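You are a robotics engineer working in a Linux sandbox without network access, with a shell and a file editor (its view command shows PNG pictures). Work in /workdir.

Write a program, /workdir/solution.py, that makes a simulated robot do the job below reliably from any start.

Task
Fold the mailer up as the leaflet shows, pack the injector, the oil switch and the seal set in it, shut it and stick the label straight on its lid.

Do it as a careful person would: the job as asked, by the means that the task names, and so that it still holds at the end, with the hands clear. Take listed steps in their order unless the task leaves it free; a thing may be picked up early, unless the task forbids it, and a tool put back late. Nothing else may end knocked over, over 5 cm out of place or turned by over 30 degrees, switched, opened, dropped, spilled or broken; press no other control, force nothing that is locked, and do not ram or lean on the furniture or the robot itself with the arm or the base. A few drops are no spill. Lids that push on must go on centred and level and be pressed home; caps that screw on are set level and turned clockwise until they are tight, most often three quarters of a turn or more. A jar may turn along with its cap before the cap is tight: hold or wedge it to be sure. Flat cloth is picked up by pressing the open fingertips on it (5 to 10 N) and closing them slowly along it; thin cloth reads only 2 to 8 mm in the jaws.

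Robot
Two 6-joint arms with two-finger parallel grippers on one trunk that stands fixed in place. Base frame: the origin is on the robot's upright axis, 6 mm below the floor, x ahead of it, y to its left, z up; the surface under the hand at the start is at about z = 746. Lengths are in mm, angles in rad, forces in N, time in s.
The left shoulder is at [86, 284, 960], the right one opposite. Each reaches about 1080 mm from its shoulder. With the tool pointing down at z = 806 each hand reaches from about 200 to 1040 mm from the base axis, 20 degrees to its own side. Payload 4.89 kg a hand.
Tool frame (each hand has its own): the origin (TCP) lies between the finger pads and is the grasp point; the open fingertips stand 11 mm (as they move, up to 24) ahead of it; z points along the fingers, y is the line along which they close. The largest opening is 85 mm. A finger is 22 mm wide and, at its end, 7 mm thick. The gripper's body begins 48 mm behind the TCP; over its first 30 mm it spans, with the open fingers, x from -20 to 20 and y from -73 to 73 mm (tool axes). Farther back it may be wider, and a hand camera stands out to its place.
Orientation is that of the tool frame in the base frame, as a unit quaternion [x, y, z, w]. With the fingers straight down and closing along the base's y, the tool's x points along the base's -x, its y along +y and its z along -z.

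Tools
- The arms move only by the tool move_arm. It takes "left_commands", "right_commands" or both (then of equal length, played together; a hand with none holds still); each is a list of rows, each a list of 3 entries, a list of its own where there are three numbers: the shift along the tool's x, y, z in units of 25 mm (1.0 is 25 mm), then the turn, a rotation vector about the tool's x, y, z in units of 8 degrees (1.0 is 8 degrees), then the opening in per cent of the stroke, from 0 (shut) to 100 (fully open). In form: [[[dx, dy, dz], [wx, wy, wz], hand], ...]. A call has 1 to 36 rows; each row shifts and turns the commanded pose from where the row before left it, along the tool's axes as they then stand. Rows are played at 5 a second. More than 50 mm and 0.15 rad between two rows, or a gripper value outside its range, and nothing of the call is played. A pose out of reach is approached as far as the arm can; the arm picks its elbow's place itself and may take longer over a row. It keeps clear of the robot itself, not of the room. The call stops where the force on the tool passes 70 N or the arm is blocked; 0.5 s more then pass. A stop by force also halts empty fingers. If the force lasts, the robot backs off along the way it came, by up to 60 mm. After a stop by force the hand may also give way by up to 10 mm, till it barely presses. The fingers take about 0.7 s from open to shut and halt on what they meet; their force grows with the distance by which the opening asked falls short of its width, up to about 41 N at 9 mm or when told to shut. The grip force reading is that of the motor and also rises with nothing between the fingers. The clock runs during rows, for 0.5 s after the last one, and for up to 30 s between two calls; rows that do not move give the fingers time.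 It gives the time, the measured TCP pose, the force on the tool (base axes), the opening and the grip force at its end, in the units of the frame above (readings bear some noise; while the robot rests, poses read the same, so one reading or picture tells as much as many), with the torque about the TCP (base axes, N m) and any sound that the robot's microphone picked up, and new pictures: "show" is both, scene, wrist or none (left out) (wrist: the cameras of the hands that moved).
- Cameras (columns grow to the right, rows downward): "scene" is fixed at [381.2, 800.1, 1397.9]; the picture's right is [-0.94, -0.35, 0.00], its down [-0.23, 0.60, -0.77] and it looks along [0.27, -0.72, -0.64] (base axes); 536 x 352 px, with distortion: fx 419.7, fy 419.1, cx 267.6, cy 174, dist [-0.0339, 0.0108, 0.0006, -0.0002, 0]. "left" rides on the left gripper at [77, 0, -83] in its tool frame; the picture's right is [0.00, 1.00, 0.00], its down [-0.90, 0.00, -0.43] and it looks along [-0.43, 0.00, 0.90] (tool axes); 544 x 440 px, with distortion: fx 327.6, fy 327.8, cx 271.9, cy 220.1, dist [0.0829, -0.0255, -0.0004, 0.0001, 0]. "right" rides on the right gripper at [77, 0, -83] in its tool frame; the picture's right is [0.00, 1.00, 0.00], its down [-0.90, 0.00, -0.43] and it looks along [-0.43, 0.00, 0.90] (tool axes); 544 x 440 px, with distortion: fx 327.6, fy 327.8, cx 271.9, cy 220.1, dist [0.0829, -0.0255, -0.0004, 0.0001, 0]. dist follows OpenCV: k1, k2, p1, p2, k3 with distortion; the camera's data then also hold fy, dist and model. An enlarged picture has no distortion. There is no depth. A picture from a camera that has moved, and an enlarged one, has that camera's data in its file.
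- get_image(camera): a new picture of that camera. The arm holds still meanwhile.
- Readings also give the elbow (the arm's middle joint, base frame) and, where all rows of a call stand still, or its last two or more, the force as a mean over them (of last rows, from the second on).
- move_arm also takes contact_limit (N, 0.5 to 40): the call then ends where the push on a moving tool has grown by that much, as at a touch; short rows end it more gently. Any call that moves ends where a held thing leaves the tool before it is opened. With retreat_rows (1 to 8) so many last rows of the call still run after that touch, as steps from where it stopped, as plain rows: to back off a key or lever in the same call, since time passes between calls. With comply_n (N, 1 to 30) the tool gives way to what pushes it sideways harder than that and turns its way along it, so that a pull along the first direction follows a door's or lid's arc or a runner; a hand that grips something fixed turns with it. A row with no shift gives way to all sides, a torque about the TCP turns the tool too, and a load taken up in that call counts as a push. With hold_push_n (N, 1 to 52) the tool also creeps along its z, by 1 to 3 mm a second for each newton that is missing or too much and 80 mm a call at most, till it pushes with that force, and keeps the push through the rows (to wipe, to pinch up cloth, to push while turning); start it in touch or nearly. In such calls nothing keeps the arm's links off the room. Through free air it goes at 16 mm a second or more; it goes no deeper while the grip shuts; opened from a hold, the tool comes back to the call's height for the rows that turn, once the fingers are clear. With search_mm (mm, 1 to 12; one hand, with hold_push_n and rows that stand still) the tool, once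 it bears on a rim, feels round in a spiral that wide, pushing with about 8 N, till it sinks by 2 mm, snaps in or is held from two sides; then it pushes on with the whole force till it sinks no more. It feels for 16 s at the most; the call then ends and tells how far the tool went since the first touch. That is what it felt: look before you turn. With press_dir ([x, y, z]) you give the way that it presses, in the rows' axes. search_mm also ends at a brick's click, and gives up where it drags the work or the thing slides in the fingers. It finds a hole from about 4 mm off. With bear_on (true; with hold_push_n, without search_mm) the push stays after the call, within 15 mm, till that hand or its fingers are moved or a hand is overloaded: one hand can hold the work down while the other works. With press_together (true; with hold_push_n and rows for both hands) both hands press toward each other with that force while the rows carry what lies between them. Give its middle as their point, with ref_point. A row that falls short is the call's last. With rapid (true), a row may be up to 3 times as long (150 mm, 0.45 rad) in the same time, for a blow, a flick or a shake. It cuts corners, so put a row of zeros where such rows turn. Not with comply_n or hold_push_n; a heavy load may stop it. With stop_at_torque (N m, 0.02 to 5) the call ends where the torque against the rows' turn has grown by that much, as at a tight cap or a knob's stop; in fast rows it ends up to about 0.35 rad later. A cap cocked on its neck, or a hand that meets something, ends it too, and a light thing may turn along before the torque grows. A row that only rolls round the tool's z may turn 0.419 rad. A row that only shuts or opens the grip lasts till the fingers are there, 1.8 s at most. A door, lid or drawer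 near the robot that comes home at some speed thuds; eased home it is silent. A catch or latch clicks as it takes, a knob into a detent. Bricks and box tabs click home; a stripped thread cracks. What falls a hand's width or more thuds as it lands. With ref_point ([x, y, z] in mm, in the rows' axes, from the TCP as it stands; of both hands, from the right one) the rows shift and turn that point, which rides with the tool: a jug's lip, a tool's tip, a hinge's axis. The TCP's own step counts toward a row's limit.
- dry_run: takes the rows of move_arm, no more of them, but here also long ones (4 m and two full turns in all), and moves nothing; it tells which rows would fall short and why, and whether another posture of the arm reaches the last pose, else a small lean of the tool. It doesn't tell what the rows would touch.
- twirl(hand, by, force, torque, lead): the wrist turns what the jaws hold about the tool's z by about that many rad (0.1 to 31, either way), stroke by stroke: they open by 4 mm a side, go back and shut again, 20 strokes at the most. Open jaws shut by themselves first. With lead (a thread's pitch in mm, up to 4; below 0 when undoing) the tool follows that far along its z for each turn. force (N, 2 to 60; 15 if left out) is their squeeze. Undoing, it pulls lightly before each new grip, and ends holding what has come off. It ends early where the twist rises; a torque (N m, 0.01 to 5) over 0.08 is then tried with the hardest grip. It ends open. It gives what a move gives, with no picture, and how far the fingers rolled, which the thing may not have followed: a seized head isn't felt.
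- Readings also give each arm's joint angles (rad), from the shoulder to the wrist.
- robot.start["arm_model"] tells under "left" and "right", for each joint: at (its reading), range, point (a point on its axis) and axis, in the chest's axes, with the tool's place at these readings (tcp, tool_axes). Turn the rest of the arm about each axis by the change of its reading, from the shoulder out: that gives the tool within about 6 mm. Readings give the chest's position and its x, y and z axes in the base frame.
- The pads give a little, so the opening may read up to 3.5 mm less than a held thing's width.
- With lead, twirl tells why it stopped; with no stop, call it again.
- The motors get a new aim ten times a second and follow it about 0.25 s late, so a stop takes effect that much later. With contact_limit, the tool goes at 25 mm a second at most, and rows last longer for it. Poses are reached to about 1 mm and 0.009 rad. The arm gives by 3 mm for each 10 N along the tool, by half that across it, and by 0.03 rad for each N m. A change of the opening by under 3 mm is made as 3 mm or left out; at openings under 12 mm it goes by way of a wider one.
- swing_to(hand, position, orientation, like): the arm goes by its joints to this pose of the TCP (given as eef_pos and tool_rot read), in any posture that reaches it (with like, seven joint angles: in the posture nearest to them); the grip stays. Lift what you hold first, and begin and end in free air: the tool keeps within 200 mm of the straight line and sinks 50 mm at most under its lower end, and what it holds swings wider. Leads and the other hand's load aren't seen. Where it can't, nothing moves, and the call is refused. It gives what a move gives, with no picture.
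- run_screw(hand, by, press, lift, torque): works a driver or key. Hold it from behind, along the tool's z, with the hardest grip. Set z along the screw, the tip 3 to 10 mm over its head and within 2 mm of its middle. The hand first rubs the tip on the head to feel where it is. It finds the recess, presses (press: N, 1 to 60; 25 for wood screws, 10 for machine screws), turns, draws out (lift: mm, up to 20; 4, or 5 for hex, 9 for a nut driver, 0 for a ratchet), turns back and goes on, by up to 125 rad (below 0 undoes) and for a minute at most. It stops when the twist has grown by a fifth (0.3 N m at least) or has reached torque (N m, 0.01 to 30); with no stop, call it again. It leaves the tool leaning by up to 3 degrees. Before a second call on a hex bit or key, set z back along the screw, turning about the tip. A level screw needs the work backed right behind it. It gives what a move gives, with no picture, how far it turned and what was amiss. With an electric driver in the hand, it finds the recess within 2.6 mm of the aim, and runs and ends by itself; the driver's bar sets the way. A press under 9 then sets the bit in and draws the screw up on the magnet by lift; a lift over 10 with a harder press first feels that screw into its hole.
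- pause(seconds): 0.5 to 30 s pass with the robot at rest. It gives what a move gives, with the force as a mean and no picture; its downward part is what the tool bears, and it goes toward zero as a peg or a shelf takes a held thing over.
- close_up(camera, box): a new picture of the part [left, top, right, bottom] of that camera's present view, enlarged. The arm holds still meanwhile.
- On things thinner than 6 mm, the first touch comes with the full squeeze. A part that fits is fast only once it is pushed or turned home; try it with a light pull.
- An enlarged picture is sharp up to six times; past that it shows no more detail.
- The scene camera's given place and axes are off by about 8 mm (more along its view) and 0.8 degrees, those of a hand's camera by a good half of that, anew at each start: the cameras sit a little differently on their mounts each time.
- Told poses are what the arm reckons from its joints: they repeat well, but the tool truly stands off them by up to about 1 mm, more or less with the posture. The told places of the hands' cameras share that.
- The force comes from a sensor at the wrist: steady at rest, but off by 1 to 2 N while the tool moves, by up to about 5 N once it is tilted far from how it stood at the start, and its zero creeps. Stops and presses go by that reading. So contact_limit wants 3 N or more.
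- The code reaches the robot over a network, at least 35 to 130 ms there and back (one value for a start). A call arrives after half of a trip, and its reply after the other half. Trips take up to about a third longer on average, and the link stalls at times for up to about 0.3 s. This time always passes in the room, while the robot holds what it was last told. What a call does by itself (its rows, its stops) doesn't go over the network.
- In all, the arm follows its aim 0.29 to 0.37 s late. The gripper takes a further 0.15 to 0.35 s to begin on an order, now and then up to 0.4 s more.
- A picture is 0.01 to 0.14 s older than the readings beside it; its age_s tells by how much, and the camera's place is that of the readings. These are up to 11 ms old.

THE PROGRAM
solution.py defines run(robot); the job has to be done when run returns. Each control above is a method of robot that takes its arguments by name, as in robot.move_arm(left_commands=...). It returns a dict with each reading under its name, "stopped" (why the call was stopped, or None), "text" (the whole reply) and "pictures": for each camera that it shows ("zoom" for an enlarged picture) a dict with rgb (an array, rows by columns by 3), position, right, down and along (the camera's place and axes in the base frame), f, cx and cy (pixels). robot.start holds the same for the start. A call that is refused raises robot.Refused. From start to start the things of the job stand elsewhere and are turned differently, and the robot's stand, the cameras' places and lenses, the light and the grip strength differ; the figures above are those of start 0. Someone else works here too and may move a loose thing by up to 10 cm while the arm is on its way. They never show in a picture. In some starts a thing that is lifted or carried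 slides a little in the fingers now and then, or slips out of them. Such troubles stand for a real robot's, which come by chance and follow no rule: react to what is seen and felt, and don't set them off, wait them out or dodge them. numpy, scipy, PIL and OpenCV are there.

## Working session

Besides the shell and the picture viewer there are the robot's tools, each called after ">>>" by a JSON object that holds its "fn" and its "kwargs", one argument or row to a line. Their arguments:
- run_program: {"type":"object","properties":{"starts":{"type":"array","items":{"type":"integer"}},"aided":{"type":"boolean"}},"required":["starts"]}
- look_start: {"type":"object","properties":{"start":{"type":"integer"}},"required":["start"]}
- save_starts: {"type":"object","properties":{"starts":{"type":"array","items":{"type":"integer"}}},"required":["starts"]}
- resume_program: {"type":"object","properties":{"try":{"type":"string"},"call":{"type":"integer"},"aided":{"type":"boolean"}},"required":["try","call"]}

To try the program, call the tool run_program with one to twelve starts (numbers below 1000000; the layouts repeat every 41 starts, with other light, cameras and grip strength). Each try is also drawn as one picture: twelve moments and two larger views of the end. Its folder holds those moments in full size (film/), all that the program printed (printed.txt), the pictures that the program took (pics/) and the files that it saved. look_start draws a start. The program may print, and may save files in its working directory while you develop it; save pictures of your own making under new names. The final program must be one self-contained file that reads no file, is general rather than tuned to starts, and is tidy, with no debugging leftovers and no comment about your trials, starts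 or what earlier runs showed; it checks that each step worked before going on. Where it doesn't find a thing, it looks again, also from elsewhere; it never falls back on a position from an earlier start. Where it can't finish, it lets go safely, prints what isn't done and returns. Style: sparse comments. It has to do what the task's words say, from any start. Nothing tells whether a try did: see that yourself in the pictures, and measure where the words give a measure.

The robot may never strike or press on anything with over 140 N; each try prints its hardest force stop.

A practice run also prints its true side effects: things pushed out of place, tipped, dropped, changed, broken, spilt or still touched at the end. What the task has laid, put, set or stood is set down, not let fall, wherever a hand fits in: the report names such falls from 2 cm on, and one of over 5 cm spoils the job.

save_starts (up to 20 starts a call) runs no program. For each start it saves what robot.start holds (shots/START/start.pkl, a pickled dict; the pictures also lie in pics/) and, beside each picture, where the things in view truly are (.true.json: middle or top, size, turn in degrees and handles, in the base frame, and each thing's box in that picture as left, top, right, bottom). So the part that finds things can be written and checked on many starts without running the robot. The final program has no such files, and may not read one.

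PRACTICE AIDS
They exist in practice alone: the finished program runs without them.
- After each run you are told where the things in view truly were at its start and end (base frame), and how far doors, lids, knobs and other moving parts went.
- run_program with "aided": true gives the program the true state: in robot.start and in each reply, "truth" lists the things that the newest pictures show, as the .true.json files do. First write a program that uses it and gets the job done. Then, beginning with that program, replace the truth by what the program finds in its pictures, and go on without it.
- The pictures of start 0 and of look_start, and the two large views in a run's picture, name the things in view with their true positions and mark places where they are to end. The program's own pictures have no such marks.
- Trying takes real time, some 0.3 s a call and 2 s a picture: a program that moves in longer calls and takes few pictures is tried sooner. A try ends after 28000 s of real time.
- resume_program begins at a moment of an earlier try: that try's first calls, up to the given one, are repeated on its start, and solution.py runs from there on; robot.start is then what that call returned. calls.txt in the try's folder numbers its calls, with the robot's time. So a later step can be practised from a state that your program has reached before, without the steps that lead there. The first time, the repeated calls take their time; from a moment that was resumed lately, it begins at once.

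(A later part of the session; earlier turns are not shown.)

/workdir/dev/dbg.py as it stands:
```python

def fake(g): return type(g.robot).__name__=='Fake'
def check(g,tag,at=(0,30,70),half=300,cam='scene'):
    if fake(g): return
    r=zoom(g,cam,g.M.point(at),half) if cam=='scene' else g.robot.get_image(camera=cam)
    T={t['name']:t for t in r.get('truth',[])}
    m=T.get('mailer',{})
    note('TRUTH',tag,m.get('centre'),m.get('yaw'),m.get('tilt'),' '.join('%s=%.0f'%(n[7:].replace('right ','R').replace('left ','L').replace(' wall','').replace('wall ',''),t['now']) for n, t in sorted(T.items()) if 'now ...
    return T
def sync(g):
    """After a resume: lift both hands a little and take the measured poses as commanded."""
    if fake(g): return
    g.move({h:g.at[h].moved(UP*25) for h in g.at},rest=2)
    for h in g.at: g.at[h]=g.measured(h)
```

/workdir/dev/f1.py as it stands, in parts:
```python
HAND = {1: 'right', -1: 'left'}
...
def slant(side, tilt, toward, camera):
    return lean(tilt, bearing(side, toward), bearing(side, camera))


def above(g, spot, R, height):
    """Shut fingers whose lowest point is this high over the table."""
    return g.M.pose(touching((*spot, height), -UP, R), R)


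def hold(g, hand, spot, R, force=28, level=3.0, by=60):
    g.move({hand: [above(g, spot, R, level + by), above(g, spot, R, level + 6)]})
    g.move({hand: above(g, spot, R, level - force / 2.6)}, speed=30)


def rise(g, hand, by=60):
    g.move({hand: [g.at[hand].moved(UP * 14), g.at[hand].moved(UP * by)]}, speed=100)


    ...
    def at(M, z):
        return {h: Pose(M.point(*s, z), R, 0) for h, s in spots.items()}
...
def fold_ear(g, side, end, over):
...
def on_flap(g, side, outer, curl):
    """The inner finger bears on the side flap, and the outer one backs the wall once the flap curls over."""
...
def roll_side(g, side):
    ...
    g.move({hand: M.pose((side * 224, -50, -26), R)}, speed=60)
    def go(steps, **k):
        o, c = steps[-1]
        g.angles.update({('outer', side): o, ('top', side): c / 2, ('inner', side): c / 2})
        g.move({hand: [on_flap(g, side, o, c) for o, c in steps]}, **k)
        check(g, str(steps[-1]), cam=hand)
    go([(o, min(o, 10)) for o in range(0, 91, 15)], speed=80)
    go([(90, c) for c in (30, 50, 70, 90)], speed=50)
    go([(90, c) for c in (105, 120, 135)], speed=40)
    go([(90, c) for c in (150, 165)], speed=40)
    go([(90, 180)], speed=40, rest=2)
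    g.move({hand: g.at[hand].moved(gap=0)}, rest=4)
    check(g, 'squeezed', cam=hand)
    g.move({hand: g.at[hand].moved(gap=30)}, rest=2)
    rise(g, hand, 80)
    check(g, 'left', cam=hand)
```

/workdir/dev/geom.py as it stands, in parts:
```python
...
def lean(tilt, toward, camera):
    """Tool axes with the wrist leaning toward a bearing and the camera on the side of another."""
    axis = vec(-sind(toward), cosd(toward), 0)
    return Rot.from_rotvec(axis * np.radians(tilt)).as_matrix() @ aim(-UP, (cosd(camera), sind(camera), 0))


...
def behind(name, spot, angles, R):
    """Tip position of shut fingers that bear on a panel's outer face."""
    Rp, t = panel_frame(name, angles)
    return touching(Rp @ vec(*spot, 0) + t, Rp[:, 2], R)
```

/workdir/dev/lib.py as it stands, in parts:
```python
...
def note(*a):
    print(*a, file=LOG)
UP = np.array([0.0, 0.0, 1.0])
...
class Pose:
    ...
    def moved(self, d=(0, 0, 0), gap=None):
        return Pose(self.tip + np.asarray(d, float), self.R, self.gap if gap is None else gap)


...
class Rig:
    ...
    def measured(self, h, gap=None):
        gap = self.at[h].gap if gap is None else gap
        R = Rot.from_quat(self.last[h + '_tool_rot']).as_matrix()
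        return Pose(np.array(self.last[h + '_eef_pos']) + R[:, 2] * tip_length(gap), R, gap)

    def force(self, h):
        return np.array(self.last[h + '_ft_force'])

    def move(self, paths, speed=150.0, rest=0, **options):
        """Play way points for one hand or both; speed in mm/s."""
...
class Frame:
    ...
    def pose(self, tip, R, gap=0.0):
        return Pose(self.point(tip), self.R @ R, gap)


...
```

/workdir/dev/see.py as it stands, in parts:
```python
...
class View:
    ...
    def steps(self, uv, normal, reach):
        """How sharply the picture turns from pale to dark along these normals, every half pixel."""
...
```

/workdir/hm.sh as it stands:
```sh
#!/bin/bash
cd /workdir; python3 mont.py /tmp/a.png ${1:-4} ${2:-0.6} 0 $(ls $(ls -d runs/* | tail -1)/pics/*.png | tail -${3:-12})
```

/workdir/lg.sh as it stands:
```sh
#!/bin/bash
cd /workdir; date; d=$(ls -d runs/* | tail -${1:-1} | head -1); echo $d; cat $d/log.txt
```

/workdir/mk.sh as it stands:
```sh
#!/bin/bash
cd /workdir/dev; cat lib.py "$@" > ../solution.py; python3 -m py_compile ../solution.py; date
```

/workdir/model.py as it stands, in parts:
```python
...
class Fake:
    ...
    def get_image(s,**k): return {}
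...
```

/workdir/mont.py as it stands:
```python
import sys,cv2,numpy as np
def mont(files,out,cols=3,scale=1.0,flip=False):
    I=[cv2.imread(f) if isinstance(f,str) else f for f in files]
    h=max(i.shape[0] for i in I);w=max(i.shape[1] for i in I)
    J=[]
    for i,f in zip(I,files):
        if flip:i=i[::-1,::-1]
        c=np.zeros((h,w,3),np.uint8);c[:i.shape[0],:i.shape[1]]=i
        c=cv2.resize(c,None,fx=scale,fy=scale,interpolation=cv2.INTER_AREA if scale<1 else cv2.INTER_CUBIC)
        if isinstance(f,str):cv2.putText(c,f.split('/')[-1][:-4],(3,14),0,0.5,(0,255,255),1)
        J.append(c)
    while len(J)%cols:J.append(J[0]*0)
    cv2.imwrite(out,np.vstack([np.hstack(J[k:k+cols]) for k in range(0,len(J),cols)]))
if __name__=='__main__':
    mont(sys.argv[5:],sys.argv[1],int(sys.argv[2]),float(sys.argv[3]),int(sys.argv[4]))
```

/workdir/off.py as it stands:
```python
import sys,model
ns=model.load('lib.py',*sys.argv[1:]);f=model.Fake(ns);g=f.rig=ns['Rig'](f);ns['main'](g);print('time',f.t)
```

>>> {"fn": "resume_program", "kwargs": {
  "try": "021_start0",
  "call": 95,
  "aided": true
}}

```text
start 0: the program ran to its end; ended at 189 s after 14 calls; force stops 0; side effects: sk mailer is still touched; sk mailer right roll is still touched; sk mailer right inner is still touched; picture: runs/022_start0/film.png
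truly, at the start (base frame, mm): mailer middle [641.0, 50.0, 747.0], turned -84.0 degrees; injector middle [866.0, 302.0, 757.0], turned -101.0 degrees; mailer inside top [645.0, 50.0, 749.0], turned -84.0 degrees; oil switch middle [706.0, 466.0, 762.0], turned 77.0 degrees; seal set middle [565.0, 402.0, 757.0], turned -169.0 degrees; label middle [681.0, -267.0, 821.0], turned -83.0 degrees; mailer right inner wall middle [662.0, -151.0, 747.0], turned to 0.0 degrees (shut 90.0, open 0.0); mailer right wall top middle [659.0, -117.0, 747.0], turned to 0.0 degrees (shut 90.0, open 0.0); label feeder middle [717.0, -262.0, 783.0], turned -83.0 degrees; mailer right outer wall middle [655.0, -84.0, 747.0], turned to 0.0 degrees (shut 90.0, open 0.0); mailer right front ear middle [564.0, -87.0, 747.0], turned to -0.0 degrees (shut 90.0, open 0.0); mailer right back ear middle [745.0, -68.0, 747.0], turned to 0.0 degrees (shut 90.0, open 0.0); mailer front wall middle [550.0, 40.0, 747.0], turned to 0.0 degrees (shut 90.0, open 0.0); mailer right lid wing middle [836.0, -45.0, 747.0], turned to 0.0 degrees (shut 90.0, open 0.0); mailer back wall middle [733.0, 59.0, 747.0], turned to -0.0 degrees (shut 90.0, open 0.0); mailer left inner wall middle [620.0, 250.0, 747.0], turned to 0.0 degrees (shut 90.0, open 0.0)
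truly, at the end (base frame, mm): mailer middle [480.0, 71.0, 747.0], turned -87.0 degrees; injector middle [866.0, 302.0, 757.0], turned -101.0 degrees; mailer inside top [484.0, 71.0, 749.0], turned -87.0 degrees; oil switch middle [706.0, 466.0, 762.0], turned 77.0 degrees; seal set middle [565.0, 402.0, 757.0], turned -169.0 degrees; label middle [681.0, -267.0, 821.0], turned -83.0 degrees; mailer right inner wall middle [485.0, -14.0, 811.0], turned to 65.8 degrees (shut 90.0, open 0.0); mailer right wall top middle [486.0, -46.0, 810.0], turned to 42.0 degrees (shut 90.0, open 0.0); mailer right front ear middle [448.0, -33.0, 780.0], turned to 87.0 degrees (shut 90.0, open 0.0); mailer right outer wall middle [486.0, -40.0, 777.0], turned to 75.9 degrees (shut 90.0, open 0.0); mailer back wall middle [545.0, 74.0, 778.0], turned to 83.2 degrees (shut 90.0, open 0.0); mailer left outer wall middle [473.0, 205.0, 748.0], turned to 0.0 degrees (shut 90.0, open 0.0); mailer right back ear middle [523.0, -28.0, 780.0], turned to 87.0 degrees (shut 90.0, open 0.0); mailer front wall middle [415.0, 67.0, 778.0], turned to 83.2 degrees (shut 90.0, open 0.0); mailer left back ear middle [541.0, 201.0, 776.0], turned to -6.6 degrees (shut 90.0, open 0.0); mailer right lid wing middle [558.0, -40.0, 869.0], turned to 0.5 degrees (shut 90.0, open 0.0)
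truly, parts that move: mailer right inner wall turns from 90 (shut) to 0 (open) degrees: 0 at the start, 0 to 111.1 on the way, 65.8 at the end; mailer right wall top turns from 90 (shut) to 0 (open) degrees: 0 at the start, -0.1 to 74.3 on the way, 42 at the end; mailer right outer wall turns from 90 (shut) to 0 (open) degrees: 0 at the start, 0 to 90 on the way, 75.9 at the end; mailer right front ear turns from 90 (shut) to 0 (open) degrees: -0 at the start, -27.9 to 137.6 on the way, 87 at the end; mailer right back ear turns from 90 (shut) to 0 (open) degrees: 0 at the start, -18.7 to 144.6 on the way, 87 at the end; mailer front wall turns from 90 (shut) to 0 (open) degrees: 0 at the start, 0 to 146.7 on the way, 83.2 at the end; mailer right lid wing turns from 90 (shut) to 0 (open) degrees: 0 at the start, 0 to 0.5 on the way, 0.5 at the end; mailer back wall turns from 90 (shut) to 0 (open) degrees: -0 at the start, -0 to 144.3 on the way, 83.2 at the end
```

```bash
cd /workdir && ./lg.sh | cut -c1-250; ./hm.sh 4 0.6 7
```

```text
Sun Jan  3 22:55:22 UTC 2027
runs/022_start0
t=179.4 | r 100.5,-34.7,24.2 e 0.1,0.0,0.1 0.2d F -2.7,0.6,4.3 g 9.7
TRUTH light [('right front ear', 89.6), ('right inner wall', 111.1), ('right wall top', 68.9), ('right outer wall', 90.0), ('right back ear', 89.6), ('back wall', 83.1), ('front wall', 83.1)]
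t=180.7 | r 100.3,-34.6,23.2 e -0.1,0.1,3.1 0.3d F -1.4,-1.2,12.7 g 9.7
TRUTH down [('right front ear', 89.6), ('right inner wall', 110.9), ('right outer wall', 90.0), ('right wall top', 69.1), ('right back ear', 89.6), ('back wall', 83.1), ('front wall', 83.1)]
t=181.9 | r 100.1,-34.2,18.9 e -0.3,0.5,2.8 0.3d F -2.3,-0.1,13.4 g 9.7
TRUTH down [('right front ear', 89.6), ('right inner wall', 110.5), ('right outer wall', 90.0), ('right wall top', 69.5), ('right back ear', 89.6), ('back wall', 83.2), ('front wall', 83.2)]
t=183.4 | r 100.3,-34.0,15.4 e -0.2,0.7,3.3 0.3d F -1.7,-0.2,13.3 g 9.7
TRUTH down [('right front ear', 89.6), ('right inner wall', 110.2), ('right outer wall', 89.9), ('right wall top', 69.9), ('right back ear', 89.6), ('back wall', 83.2), ('front wall', 83.2)]
t=184.6 | r 100.5,-34.0,11.9 e -0.0,0.7,3.8 0.3d F -2.3,0.7,13.0 g 9.7
TRUTH down [('right front ear', 89.6), ('right inner wall', 109.8), ('right outer wall', 89.9), ('right wall top', 70.3), ('right back ear', 89.6), ('back wall', 83.2), ('front wall', 83.2)]
t=187.3 | r 101.2,-34.9,5.9 e 0.7,-0.2,-2.2 0.6d F -1.0,0.3,-0.6 g 29.9
TRUTH open [('right front ear', 89.4), ('right outer wall', 89.3), ('right inner wall', 101.8), ('right wall top', 69.0), ('right back ear', 89.4), ('back wall', 83.2), ('front wall', 83.2)]
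t=188.9 | r 101.6,-34.9,66.1 e 1.1,-0.2,-2.0 0.7d F 0.5,0.1,-0.1 g 29.7
TRUTH up [('right inner wall', 65.8), ('right wall top', 42.0), ('right front ear', 87.0), ('right outer wall', 75.9), ('back wall', 83.2), ('right back ear', 87.0), ('front wall', 83.2)]
```

View /tmp/a.png

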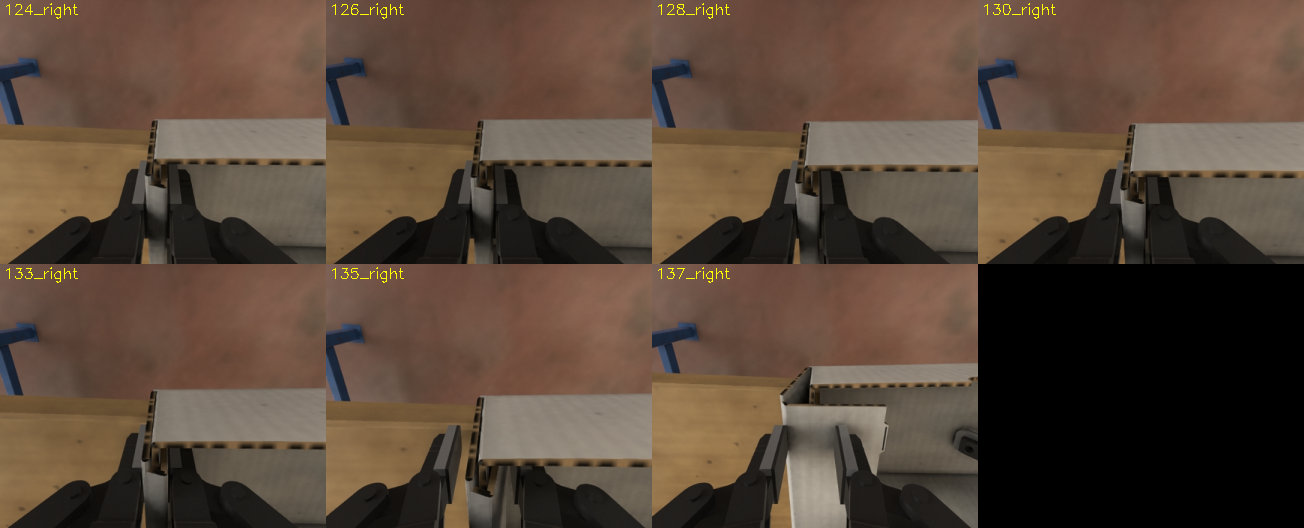

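```bash
cd /workdir && cat >> dev/dbg.py <<'E'
def tell(g,tag,*cams):
    if fake(g): return
    T={t['name']:t for c in cams for t in g.robot.get_image(camera=c).get('truth',[])}
    m=T.get('mailer',{})
    note('TRUTH',tag,m.get('centre'),m.get('yaw'),m.get('tilt'),' '.join('%s=%.0f'%(n[7:].replace('right ','R').replace('left ','L').replace(' wall','').replace('wall ',''),t['now']) for n, t in sorted(T.items()) if 'now' in t and abs(t['now']) > 0.5))
    return T
E
cat > dev/e8.py <<'E'

def main(g):
    g.angles={'front':83,'back':83,('outer',1):90,('top',1):70,('inner',1):110,('front ear',1):90,('back ear',1):90}
    M=g.M=Frame((475.3,70.8,746),-87)
    M=g.M=Frame((480,71,746),-87)
    h='right'
    if fake(g): g.move({'right':M.pose((100.4,-34.7,24),lean(0,0,-90),9),'left':above(g,(-50,12),lean(30,-170,-90),3)}); print('---')
    rise(g,'left',110)
    V=lean(30,-150,-90)
    def fw(a): return M.pose(behind('front',(-60,-108),{'front':a},V),V)
    g.move({'left':[fw(50).moved((0,0,70)),fw(50)]})
    g.move({'left':[fw(70),fw(94)]},speed=40,rest=1); tell(g,'front',h)
    g.move({'left':[fw(50),fw(50).moved((0,0,70))]})
    B=slant(-1,42,70,-20)
    def bw(a): return M.pose(behind('back',(-60,108),{'back':a},B),B)
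    way=[M.pose((-230,0,130),lean(30,180,-90)),M.pose((-200,150,120),slant(-1,35,48,-90)),M.pose((-70,150,100),B),bw(60)]
    g.move({'left':way})
    g.move({'left':[bw(75),bw(94)]},speed=40,rest=1); tell(g,'back',h)
    g.move({'left':way[::-1]}); tell(g,'free',h)
    P=lean(50,-165,-90)
    g.move({'left':[above(g,(60,15),P,110),above(g,(100,22),P,75)]})
    for z in (64,61,58,54):
        g.move({'left':above(g,(100,22),P,z)},speed=20,rest=1); tell(g,'press',h)
    g.move({'left':[above(g,(100,22),P,75),above(g,(0,0),P,130)]})
    g.move({h:g.at[h].moved(gap=40)},rest=4); tell(g,'open',h)
    rise(g,h,90); tell(g,'up',h)
E
python3 off.py geom.py f1.py dbg.py e8.py; ./mk.sh geom.py f1.py dbg.py e8.py
```

```text
main:5 (15) r KNUCKLE/outer+ 4@14; r KNUCKLE/top+ 2@14; r KNUCKLE/inner+ 2@14
---
main:9 (7) l JOINT2 9@6
main:10 (7) l JOINT2 9@0
main:11 (5) l JOINT2 9@1
main:16 (6) l LINK/lid -5@4
main:19 (12) ARMS -10@11; HANDS -6@11
main:21 (4) ARMS -10@0; HANDS -6@0
main:21 (2) ARMS -6@0; HANDS -5@0
main:21 (2) ARMS -5@0; HANDS -4@0
main:21 (2) ARMS -2@0; HANDS -5@0
main:22 (5) ARMS -10@0; HANDS -6@0
time 35.6
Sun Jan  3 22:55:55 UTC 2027
```

```bash
cd /workdir && sed -i 's/P=lean(50,-165,-90)/P=lean(62,-163,-90)/; s/(100,22)/(100,25)/g; s/B=slant(-1,42,70,-20)/B=slant(-1,46,70,-20)/; s/M.pose((-70,150,100),B)/M.pose((-70,160,100),B)/' dev/e8.py; python3 off.py geom.py f1.py dbg.py e8.py; ./mk.sh geom.py f1.py dbg.py e8.py
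```

```text
main:5 (15) r KNUCKLE/outer+ 4@14; r KNUCKLE/top+ 2@14; r KNUCKLE/inner+ 2@14
---
main:9 (7) l JOINT2 9@6
main:10 (7) l JOINT2 9@0
main:11 (5) l JOINT2 9@1
main:16 (6) l LINK/lid -1@4
main:19 (13) ARMS -0@12; HANDS 0@12
main:21 (4) ARMS 1@0; HANDS -1@0
main:21 (2) ARMS 6@0; HANDS -1@0
main:21 (2) ARMS 7@0; HANDS -1@0
main:21 (2) ARMS 10@0; HANDS -2@0
main:22 (5) ARMS -0@0; HANDS 0@0
time 35.8
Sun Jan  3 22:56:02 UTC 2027
```

```bash
cd /workdir && sed -i 's/bw(60)\]/bw(70).moved(M.R@(0,6,0))]/; s/M.pose((-70,160,100),B)/M.pose((-70,140,80),B)/' dev/e8.py; for p in "62,-172,-90" "64,-175,-100" "60,-170,-120" "62,-170,-110"; do sed -i "s/P=lean([^)]*)/P=lean($p)/" dev/e8.py; echo $p; python3 off.py geom.py f1.py dbg.py e8.py | tail -n +6 | cut -c1-100 | sed -n '1,2p;5p'; done
```

```text
62,-172,-90
main:16 (6) l LINK/lid -1@4
main:19 (13) HANDS 3@12; ARMS 12@12; l SBOX/lid 2@12
main:21 (2) l SBOX/lid 0@0; ARMS 17@0; HANDS 10@0
64,-175,-100
main:16 (6) l LINK/lid -1@4
main:19 (13) HANDS 4@12; l SBOX/lid -3@12; ARMS 14@12
main:21 (2) l SBOX/lid -4@0; ARMS 20@0; HANDS 9@0
60,-170,-120
main:16 (6) l LINK/lid -1@4
main:19 (12) HANDS -6@11; ARMS 3@11
main:21 (2) l CAM/front -0@0; ARMS 11@0; HANDS -6@0
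62,-170,-110
main:16 (6) l LINK/lid -1@4
main:19 (13) HANDS -4@12; ARMS 6@12
main:21 (2) l CAM/front -0@0; ARMS 14@0; HANDS -6@0
```

```bash
cd /workdir && sed -i "s/P=lean([^)]*)/P=lean(62,-170,-85)/" dev/e8.py; python3 off.py geom.py f1.py dbg.py e8.py | tail -n 3; ./mk.sh geom.py f1.py dbg.py e8.py
```

```text
main:21 (2) l SBOX/lid 3@0; ARMS 18@0; HANDS 8@0
main:22 (5) ARMS 12@0; HANDS 1@0
time 35.4
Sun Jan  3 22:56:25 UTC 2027
```

>>> {"fn": "resume_program", "kwargs": {
  "try": "021_start0",
  "call": 95,
  "aided": true
}}

```text
start 0: the program ran to its end; ended at 212 s after 24 calls; force stops 0; side effects: none; picture: runs/023_start0/film.png
truly, at the start (base frame, mm): mailer middle [641.0, 50.0, 747.0], turned -84.0 degrees; injector middle [866.0, 302.0, 757.0], turned -101.0 degrees; mailer inside top [645.0, 50.0, 749.0], turned -84.0 degrees; oil switch middle [706.0, 466.0, 762.0], turned 77.0 degrees; seal set middle [565.0, 402.0, 757.0], turned -169.0 degrees; label middle [681.0, -267.0, 821.0], turned -83.0 degrees; mailer right inner wall middle [662.0, -151.0, 747.0], turned to 0.0 degrees (shut 90.0, open 0.0); mailer right wall top middle [659.0, -117.0, 747.0], turned to 0.0 degrees (shut 90.0, open 0.0); label feeder middle [717.0, -262.0, 783.0], turned -83.0 degrees; mailer right outer wall middle [655.0, -84.0, 747.0], turned to 0.0 degrees (shut 90.0, open 0.0); mailer right front ear middle [564.0, -87.0, 747.0], turned to -0.0 degrees (shut 90.0, open 0.0); mailer right back ear middle [745.0, -68.0, 747.0], turned to 0.0 degrees (shut 90.0, open 0.0); mailer front wall middle [550.0, 40.0, 747.0], turned to 0.0 degrees (shut 90.0, open 0.0); mailer right lid wing middle [836.0, -45.0, 747.0], turned to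 0.0 degrees (shut 90.0, open 0.0); mailer back wall middle [733.0, 59.0, 747.0], turned to -0.0 degrees (shut 90.0, open 0.0); mailer left inner wall middle [620.0, 250.0, 747.0], turned to 0.0 degrees (shut 90.0, open 0.0)
truly, at the end (base frame, mm): mailer middle [483.0, 69.0, 747.0], turned -88.0 degrees; injector middle [866.0, 302.0, 757.0], turned -101.0 degrees; mailer inside top [487.0, 69.0, 749.0], turned -88.0 degrees; oil switch middle [706.0, 466.0, 762.0], turned 77.0 degrees; seal set middle [565.0, 402.0, 757.0], turned -169.0 degrees; label middle [681.0, -267.0, 821.0], turned -83.0 degrees; mailer lid middle [545.0, 71.0, 868.0], turned to 3.4 degrees (shut 90.0, open 0.0); mailer right wall top middle [486.0, -31.0, 809.0], turned to 88.5 degrees (shut 90.0, open 0.0); mailer tuck flap middle [543.0, 71.0, 955.0], turned to 1.2 degrees (shut 90.0, open 0.0); mailer right lid wing middle [549.0, -43.0, 870.0], turned to 0.5 degrees (shut 90.0, open 0.0); mailer right front ear middle [451.0, -32.0, 778.0], turned to 89.5 degrees (shut 90.0, open 0.0); mailer right inner wall middle [486.0, -27.0, 779.0], turned to 90.8 degrees (shut 90.0, open 0.0); mailer right outer wall middle [486.0, -34.0, 778.0], turned to 89.5 degrees (shut 90.0, open 0.0); mailer front wall middle [420.0, 67.0, 778.0], turned to 87.6 degrees (shut 90.0, open 0.0); mailer back wall middle [545.0, 71.0, 778.0], turned to 87.7 degrees (shut 90.0, open 0.0); mailer right back ear middle [521.0, -30.0, 778.0], turned to 89.5 degrees (shut 90.0, open 0.0)
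truly, parts that move: mailer right inner wall turns from 90 (shut) to 0 (open) degrees: 0 at the start, 0 to 111.2 on the way, 90.8 at the end; mailer right wall top turns from 90 (shut) to 0 (open) degrees: 0 at the start, 0 to 89.8 on the way, 88.5 at the end; mailer right outer wall turns from 90 (shut) to 0 (open) degrees: 0 at the start, 0 to 90.4 on the way, 89.5 at the end; mailer right front ear turns from 90 (shut) to 0 (open) degrees: -0 at the start, -0 to 90 on the way, 89.5 at the end; mailer right back ear turns from 90 (shut) to 0 (open) degrees: 0 at the start, 0 to 90 on the way, 89.5 at the end; mailer front wall turns from 90 (shut) to 0 (open) degrees: 0 at the start, 0 to 87.6 on the way, 87.6 at the end; mailer right lid wing turns from 90 (shut) to 0 (open) degrees: 0 at the start, 0 to 0.5 on the way, 0.5 at the end; mailer back wall turns from 90 (shut) to 0 (open) degrees: -0 at the start, -0 to 87.7 on the way, 87.7 at the end
```

```bash
cd /workdir && ./lg.sh | cut -c1-200; ./hm.sh 4 0.6 8
```

```text
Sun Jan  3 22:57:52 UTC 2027
runs/023_start0
t=178.8 | l -39.9,10.5,99.4 e 1.7,-1.1,-14.0 1.1d F 1.1,1.4,-1.2 g 0.0
t=180.9 | l -65.2,-99.3,7.9 e 0.7,-1.2,-13.0 1.1d F 0.6,1.2,0.6 g 0.0
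t=183.0 | l -53.4,-71.1,30.1 e 0.6,-1.5,-14.2 1.2d F -1.0,-1.2,0.0 g 0.0
TRUTH front [484.0, 69.0, 748.0] -89.0 0 back=83 front=83 Lfront ear=-13 Rback ear=90 Rfront ear=90 Rinner=111 Router=90 Rtop=69
t=184.8 | l -64.1,-99.4,77.5 e 1.8,-1.3,-13.4 1.1d F 0.6,1.7,-0.6 g 0.0
t=190.6 | l -53.4,89.9,16.6 e 0.9,-1.0,-14.3 1.0d F 0.6,-1.0,-1.2 g 0.0
t=192.5 | l -54.2,68.1,27.3 e -0.1,1.3,-13.8 1.0d F -1.7,5.3,-4.2 g 0.0
TRUTH back [478.0, 71.0, 750.0] -86.0 1 back=84 front=83 Lback ear=-7 Llid wing=-1 lid=3 Rback ear=90 Rfront ear=90 Rinner=111 Router=90 Rtop=69
t=197.1 | l -227.2,-0.4,119.2 e 2.8,-0.4,-10.8 1.0d F 1.4,1.2,-0.4 g 0.0
TRUTH free [481.0, 70.0, 748.0] -88.0 0 back=84 front=83 Llid wing=-1 Rback ear=90 Rfront ear=90 Rinner=111 Router=90 Rtop=69
t=200.6 | l 110.1,27.5,71.1 e -0.8,-2.0,-12.3 1.1d F -7.8,2.5,13.1 g 0.0
t=202.1 | l 109.9,27.3,70.9 e -0.9,-2.1,-1.6 0.5d F -7.8,0.7,42.6 g 0.0
TRUTH press [483.0, 68.0, 748.0] -89.0 0 back=84 front=83 lid=3 Rback ear=90 Rfront ear=90 Rinner=108 Router=90 Rtop=72 tuck flap=1
t=203.3 | l 109.6,27.3,70.6 e -1.2,-2.2,1.1 0.7d F -7.7,0.4,48.2 g 0.0
TRUTH press [483.0, 68.0, 748.0] -89.0 0 back=84 front=84 lid=3 Rback ear=90 Rfront ear=90 Rinner=105 Router=90 Rtop=75 tuck flap=1
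t=204.6 | l 109.6,27.2,69.8 e -1.2,-2.3,3.3 1.1d F -8.1,0.9,55.2 g 0.0 heard: click, click
TRUTH press [483.0, 68.0, 748.0] -89.0 0 back=86 front=84 lid=3 Rback ear=90 Rfront ear=90 Rinner=98 Router=90 Rtop=83 tuck flap=1
t=205.8 | l 108.3,27.4,67.2 e -2.5,-2.0,4.7 1.3d F -10.3,1.0,58.4 g 0.0
TRUTH press [484.0, 68.0, 748.0] -89.0 0 back=88 front=87 lid=3 Rback ear=90 Rfront ear=90 Rinner=91 Router=90 Rtop=89 tuck flap=1
t=207.6 | l 13.8,2.9,123.0 e 3.0,-1.5,-15.4 1.1d F 1.7,3.0,-1.2 g 0.0
t=210.4 | r 101.2,-34.4,22.1 e 0.8,0.2,-2.0 0.7d F 0.3,0.1,0.2 g 40.5
TRUTH open [483.0, 69.0, 747.0] -88.0 0 back=88 front=88 Llid wing=-1 lid=3 Rback ear=90 Rfront ear=90 Rinner=91 Router=90 Rtop=88 tuck flap=1
t=212.2 | r 101.3,-34.7,111.8 e 0.9,-0.1,-2.3 0.7d F 0.0,0.2,-0.3 g 40.5
TRUTH up [483.0, 69.0, 747.0] -88.0 0 back=88 front=88 lid=3 Rback ear=90 Rfront ear=90 Rinner=91 Router=90 Rtop=88 tuck flap=1
```

View /tmp/a.png

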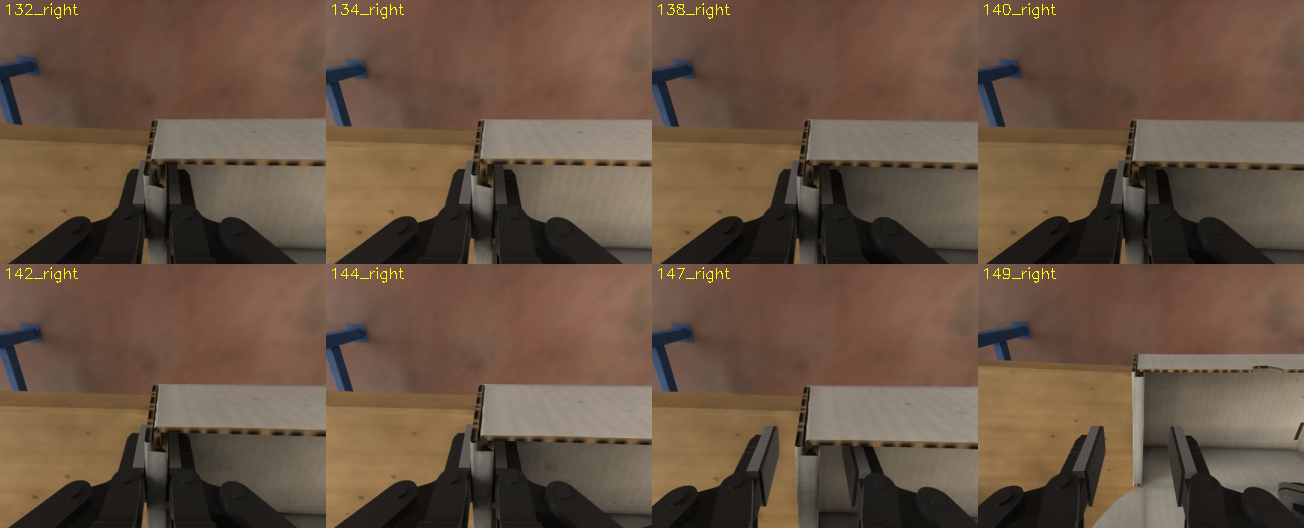

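```bash
cd /workdir
python3 - <<'E'
s=open('/workdir/dev/f1.py').read()
i=s.index("    def go(steps")
s=s[:i]+'''    def go(steps, **k):
        o, c = steps[-1]
        g.angles.update({('outer', side): o, ('top', side): c / 2, ('inner', side): c / 2})
        g.move({hand: [on_flap(g, side, o, c) for o, c in steps]}, **k)
    go([(o, min(o, 10)) for o in range(0, 91, 15)], speed=80)
    tell(g, 'raised', hand)
    go([(90, c) for c in (30, 50, 70, 90, 105, 120, 135, 150, 165, 176)], speed=50)
    tell(g, 'rolled', hand)


def latch(g, side):
    hand = HAND[side]
    M = g.M
    R = lean(38, -90, -90)
    g.move({hand: [M.pose((side * 99.5, -10, 28), lean(15, -90, -90), 14), M.pose((side * 99.5, 30, 32), R, 14)]}, speed=60)
    tell(g, 'tilted', hand)
    g.move({hand: g.at[hand].moved(gap=8)}, rest=4)
    tell(g, 'light', hand)
    for z in (22, 17, 12, 7, 3):
        g.move({hand: M.pose((side * 99.5, 30, z), R, 8)}, speed=20, rest=1)
        tell(g, 'press', hand)
        if g.force(hand)[2] > 45: break
    g.move({hand: [M.pose((side * 99.5, 30, 24), R, 8), M.pose((side * 99.5, 30, 30), R, 30)]}, rest=2)
    g.move({hand: g.at[hand].moved(-g.at[hand].R[:, 2] * 90)})
    tell(g, 'off', hand)
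'''
open('/workdir/dev/f1.py','w').write(s)
E
cat > dev/e8.py <<'E'

def main(g):
    g.angles={'front':83,'back':83,('outer',1):90,('top',1):70,('inner',1):110,('front ear',1):90,('back ear',1):90}
    M=g.M=Frame((480,71,746),-87)
    if fake(g): g.move({'right':M.pose((100.4,-34.7,24),lean(0,0,-90),9),'left':above(g,(-50,12),lean(30,-170,-90),3)}); print('---')
    g.move({'left':g.at['left'].moved(UP*50)},rest=2); g.at['left']=g.measured('left')
    latch(g,1)
    rise(g,'left',90)
    g.move({'left':M.pose((-220,20,130),lean(35,180,-90))})
    hold(g,'right',(30,5),lean(22,-10,-90),by=100)
    fold_ear(g,-1,1,135)
    fold_ear(g,-1,-1,135)
    roll_side(g,-1)
    latch(g,-1)
    rise(g,'right',120)
    tell(g,'end','left','right','scene')
E
python3 off.py geom.py f1.py dbg.py e8.py | cut -c1-150;  ./mk.sh geom.py f1.py dbg.py e8.py
```

```text
main:3 (15) r KNUCKLE/outer+ 4@14; r KNUCKLE/top+ 2@14; r KNUCKLE/inner+ 2@14
---
latch:4<main:5 (7) r KNUCKLE/top+ 3@0; r KNUCKLE/inner+ 3@0; r KNUCKLE/outer+ 3@5; r LINK/outer+ 3@6; r LINK/top+ 3@6; r LINK/inner+ 4@6
latch:6<main:5 (5) r LINK/outer+ 0@0; r KNUCKLE/top+ 0@0; r KNUCKLE/inner+ 1@0
latch:9<main:5 (4) r LINK/front ear+ 4@1; r KNUCKLE/outer+ 0@2; r LINK/top+ 0@1; r LINK/inner+ 1@1; r LINK/outer+ 0@1; r KNUCKLE/top+ 0@2; r PALM/inne
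latch:9<main:5 (3) r PALM/front ear+ 0@1; r LINK/outer+ 0@0; r PALM/top+ -3@1; r PALM/inner+ -3@1; r PALM/outer+ -1@1
latch:9<main:5 (3) r PALM/front ear+ -3@1; r KNUCKLE/back ear+ 4@1; r PALM/outer+ -4@1; r PALM/top+ -6@1; r PALM/inner+ -7@1
latch:9<main:5 (3) r PALM/front ear+ -6@1; r KNUCKLE/back ear+ 4@0; r PALM/outer+ -8@1; r PALM/top+ -10@1; r PALM/inner+ -10@1
latch:9<main:5 (2) r PALM/front ear+ -9@0; r KNUCKLE/back ear+ 4@0; r PALM/outer+ -12@0; r PALM/top+ -11@0; r PALM/inner+ -12@0
latch:12<main:5 (4) r LINK/front ear+ 4@0; r KNUCKLE/outer+ 0@0; r LINK/top+ 0@0; r LINK/inner+ 1@0
hold:1<main:8 (10) r LINK/outer+ 0@9; r LINK/top+ -5@9; r LINK/inner+ -5@9
hold:2<main:8 (3) r LINK/front ear+ -4@2; r LINK/back ear+ -6@2; r LINK/outer+ -8@1; r LINK/top+ -8@1; r LINK/inner+ -8@1
fold_ear:4<main:10 (9) l JOINT2 0@5; l REACH -8@5
fold_ear:6<main:10 (32) l JOINT2 3@0; l LINK/back ear- 3@10
fold_ear:9<main:10 (6) l LINK/back ear- 3@0
roll_side:4<main:11 (7) l JOINT2 2@5
roll_side:5<main:11 (3) l JOINT2 3@0
go:3<roll_side:10 (14) l JOINT2 3@3; l KNUCKLE/inner- -3@0
go:3<roll_side:12 (15) l KNUCKLE/outer- 4@14; l KNUCKLE/top- 4@14
latch:4<main:12 (6) l KNUCKLE/outer- 3@4; l KNUCKLE/top- 3@4; l LINK/inner- 4@5; l LINK/front ear- 4@5; l LINK/outer- 3@5; l LINK/top- 3@5
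latch:6<main:12 (5) l LINK/front ear- 2@0; l LINK/outer- 0@0; l LINK/top- 0@0; l LINK/inner- 1@0
latch:9<main:12 (4) l LINK/front ear- -1@2; l KNUCKLE/outer- 0@2; l LINK/top- 0@0; l KNUCKLE/inner- 0@2; l LINK/outer- 0@1; l KNUCKLE/top- 0@1; l LINK
latch:9<main:12 (3) l LINK/front ear- -1@0; l KNUCKLE/back ear- 1@1; l KNUCKLE/outer- 0@0; l LINK/top- 0@0; l LINK/inner- 0@0; l PALM/outer- -1@1; l P
latch:9<main:12 (3) l PALM/front ear- -3@1; l KNUCKLE/back ear- -1@1; l PALM/outer- -5@1; l PALM/top- -6@1; l PALM/inner- -5@1
latch:9<main:12 (3) l PALM/front ear- -6@1; l KNUCKLE/back ear- -1@1; l PALM/outer- -9@1; l PALM/top- -9@1; l PALM/inner- -8@1
latch:9<main:12 (2) l PALM/front ear- -9@0; l LINK/back ear- -1@0; l PALM/outer- -11@0; l PALM/top- -11@0; l PALM/inner- -11@0
latch:12<main:12 (4) l LINK/front ear- -1@0; l KNUCKLE/outer- 0@0; l LINK/top- 0@0; l LINK/inner- 0@0
rise:1<main:13 (7) r LINK/back ear+ 3@0; r LINK/outer+ -2@0; r LINK/top+ -7@0; r LINK/inner+ -7@0
time 73.00000000000001
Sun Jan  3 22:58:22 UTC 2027
```

```bash
cd /workdir && python3 - <<'E'
s=open('/workdir/dev/e8.py').read()
s=s.replace("""    hold(g,'right',(30,5),lean(22,-10,-90),by=100)
""","""    V=lean(0,0,-90)
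    g.move({'right':[M.pose((100,0,100),V,40),M.pose((100,0,22),V,40)]})
    g.move({'right':M.pose((100,0,22),V,0)},rest=4)
    M=g.M=Frame((478,10,746),-90)
    g.move({'right':M.pose((100,0,21),V,0)},speed=80,rest=1)
    tell(g,'shifted','right')
""")
open('/workdir/dev/e8.py','w').write(s)
E
python3 off.py geom.py f1.py dbg.py e8.py | grep -v latch| cut -c1-150;  ./mk.sh geom.py f1.py dbg.py e8.py
```

```text
main:3 (15) r KNUCKLE/outer+ 4@14; r KNUCKLE/top+ 2@14; r KNUCKLE/inner+ 2@14
---
main:10 (6) r KNUCKLE/outer+ -1@1; r KNUCKLE/top+ -3@1; r KNUCKLE/inner+ -3@1
main:12 (5) r KNUCKLE/top+ -5@2; r KNUCKLE/inner+ -5@2; r KNUCKLE/outer+ -2@3
fold_ear:4<main:15 (9) l JOINT2 5@5
fold_ear:6<main:15 (32) l JOINT2 10@0; l LINK/back ear- 3@10
fold_ear:9<main:15 (6) l LINK/back ear- 3@0
roll_side:4<main:16 (7) l JOINT2 4@5
roll_side:5<main:16 (3) l JOINT2 5@0
go:3<roll_side:10 (14) l JOINT2 6@3; l KNUCKLE/inner- -3@0
go:3<roll_side:12 (15) l KNUCKLE/outer- 4@14; l KNUCKLE/top- 4@14
time 75.20000000000002
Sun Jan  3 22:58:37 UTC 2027
```

>>> {"fn": "resume_program", "kwargs": {
  "try": "021_start0",
  "call": 93,
  "aided": true
}}

```text
start 0: the program ran to its end; ended at 198 s after 24 calls; force stops 1, the hardest at 99 N; side effects: sk mailer right inner is still touched; picture: runs/024_start0/film.png
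truly, at the start (base frame, mm): mailer middle [641.0, 50.0, 747.0], turned -84.0 degrees; injector middle [866.0, 302.0, 757.0], turned -101.0 degrees; mailer inside top [645.0, 50.0, 749.0], turned -84.0 degrees; oil switch middle [706.0, 466.0, 762.0], turned 77.0 degrees; seal set middle [565.0, 402.0, 757.0], turned -169.0 degrees; label middle [681.0, -267.0, 821.0], turned -83.0 degrees; mailer right inner wall middle [662.0, -151.0, 747.0], turned to 0.0 degrees (shut 90.0, open 0.0); mailer right wall top middle [659.0, -117.0, 747.0], turned to 0.0 degrees (shut 90.0, open 0.0); label feeder middle [717.0, -262.0, 783.0], turned -83.0 degrees; mailer right outer wall middle [655.0, -84.0, 747.0], turned to 0.0 degrees (shut 90.0, open 0.0); mailer right front ear middle [564.0, -87.0, 747.0], turned to -0.0 degrees (shut 90.0, open 0.0); mailer right back ear middle [745.0, -68.0, 747.0], turned to 0.0 degrees (shut 90.0, open 0.0); mailer front wall middle [550.0, 40.0, 747.0], turned to 0.0 degrees (shut 90.0, open 0.0); mailer right lid wing middle [836.0, -45.0, 747.0], turned to 0.0 degrees (shut 90.0, open 0.0); mailer back wall middle [733.0, 59.0, 747.0], turned to -0.0 degrees (shut 90.0, open 0.0); mailer left inner wall middle [620.0, 250.0, 747.0], turned to 0.0 degrees (shut 90.0, open 0.0)
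truly, at the end (base frame, mm): mailer middle [480.0, 74.0, 747.0], turned -80.0 degrees; injector middle [866.0, 302.0, 757.0], turned -101.0 degrees; mailer inside top [484.0, 75.0, 749.0], turned -80.0 degrees; oil switch middle [706.0, 466.0, 762.0], turned 77.0 degrees; seal set middle [565.0, 402.0, 757.0], turned -169.0 degrees; label middle [681.0, -267.0, 821.0], turned -83.0 degrees; mailer right inner wall middle [497.0, -24.0, 810.0], turned to 65.6 degrees (shut 90.0, open 0.0); mailer right wall top middle [503.0, -55.0, 805.0], turned to 47.8 degrees (shut 90.0, open 0.0); mailer right front ear middle [460.0, -34.0, 780.0], turned to 83.3 degrees (shut 90.0, open 0.0); mailer right outer wall middle [500.0, -42.0, 775.0], turned to 61.7 degrees (shut 90.0, open 0.0); mailer right back ear middle [536.0, -15.0, 781.0], turned to 95.7 degrees (shut 90.0, open 0.0); mailer right lid wing middle [578.0, -25.0, 868.0], turned to 0.5 degrees (shut 90.0, open 0.0); mailer left lid wing middle [539.0, 201.0, 868.0], turned to -1.2 degrees (shut 90.0, open 0.0); mailer front wall middle [415.0, 63.0, 777.0], turned to 81.6 degrees (shut 90.0, open 0.0); mailer lid middle [558.0, 88.0, 867.0], turned to 2.9 degrees (shut 90.0, open 0.0); mailer back wall middle [546.0, 86.0, 778.0], turned to 80.2 degrees (shut 90.0, open 0.0)
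truly, parts that move: mailer right inner wall turns from 90 (shut) to 0 (open) degrees: 0 at the start, 0 to 112.7 on the way, 65.6 at the end; mailer right wall top turns from 90 (shut) to 0 (open) degrees: 0 at the start, -0.1 to 74.3 on the way, 47.8 at the end; mailer right outer wall turns from 90 (shut) to 0 (open) degrees: 0 at the start, 0 to 90.1 on the way, 61.7 at the end; mailer right front ear turns from 90 (shut) to 0 (open) degrees: -0 at the start, -27.9 to 137.6 on the way, 83.3 at the end; mailer right back ear turns from 90 (shut) to 0 (open) degrees: 0 at the start, -18.7 to 144.6 on the way, 95.7 at the end; mailer front wall turns from 90 (shut) to 0 (open) degrees: 0 at the start, 0 to 146.7 on the way, 81.6 at the end; mailer right lid wing turns from 90 (shut) to 0 (open) degrees: 0 at the start, 0 to 0.5 on the way, 0.5 at the end; mailer back wall turns from 90 (shut) to 0 (open) degrees: -0 at the start, -0 to 144.3 on the way, 80.2 at the end
```

```bash
cd /workdir && ./lg.sh | grep -B1 TRUTH | grep -v '^--' | cut -c1-170; ./hm.sh 6 0.42 30
```

```text
t=178.3 | r 101.1,30.3,29.9 e 1.6,0.3,-2.1 0.4d F 1.1,-0.6,1.3 g 11.3
TRUTH tilted [530.0, 72.0, 747.0] -86.0 0 back=83 front=83 Lfront ear=-13 Rback ear=90 Rfront ear=90 Rinner=110 Router=90 Rtop=67
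t=180.5 | r 101.1,30.4,29.9 e 1.6,0.4,-2.1 0.4d F 0.8,0.2,-0.5 g 9.2
TRUTH light [531.0, 73.0, 748.0] -87.0 0 back=83 front=83 Lfront ear=-13 Rback ear=90 Rfront ear=90 Rinner=112 Router=90 Rtop=68
t=182.1 | r 101.0,30.6,25.4 e 1.5,0.6,3.4 0.2d F -0.9,0.3,12.6 g 9.2
TRUTH press [531.0, 73.0, 748.0] -87.0 0 back=83 front=83 Lfront ear=-13 Rback ear=90 Rfront ear=90 Rinner=112 Router=90 Rtop=68
t=183.8 | r 100.7,31.1,24.1 e 1.2,1.1,7.1 0.4d F 2.0,3.7,22.0 g 9.7
TRUTH press [531.0, 73.0, 748.0] -87.0 0 back=83 front=83 Lfront ear=-13 Rback ear=90 Rfront ear=90 Rinner=112 Router=90 Rtop=68
t=185.2 | r 100.6,31.2,21.5 e 1.1,1.2,9.5 0.7d F 3.4,3.3,28.6 g 9.7
TRUTH press [531.0, 73.0, 749.0] -87.0 1 back=83 front=83 Lback ear=-7 Lfront ear=-13 Rback ear=90 Rfront ear=90 Rinner=113 Router=90 Rtop=67
t=186.6 | r 100.7,31.1,21.3 e 1.2,1.1,14.3 1.0d F 1.7,2.3,40.8 g 9.7
TRUTH press [530.0, 73.0, 749.0] -87.0 1 back=83 front=83 Lback ear=-7 Lfront ear=-13 Rback ear=90 Rfront ear=90 Rinner=113 Router=90 Rtop=67
t=187.9 | r 100.4,30.9,21.0 e 0.9,0.9,18.0 1.2d F 2.4,2.1,48.2 g 9.7
TRUTH press [530.0, 73.0, 749.0] -87.0 1 back=83 front=83 Lback ear=-7 Lfront ear=-13 Rback ear=90 Rfront ear=90 Rinner=113 Router=90 Rtop=67
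t=190.9 | r 101.3,-25.1,98.8 e 1.8,0.3,-2.2 0.5d F 0.2,0.7,-1.0 g 30.4
TRUTH off [475.0, 51.0, 792.0] -90.0 14 back=83 front=83 Lback ear=-7 Lfront ear=-13 Louter=2 Rback ear=89 Rfront ear=89 Rinner=94 Router=88 Rtop=56
HALT stopped in row 8 (right hand): the force on the tool passed its limit at 99 N (the readings are from after the stop); the commanded pose is now the measured one
TRUTH  [480.0, 74.0, 747.0] -80.0 0 {'right inner wall': 65.6, 'right wall top': 47.8, 'right front ear': 83.3, 'right outer wall': 61.5, 'right back ear': 95.3, 'front w
```

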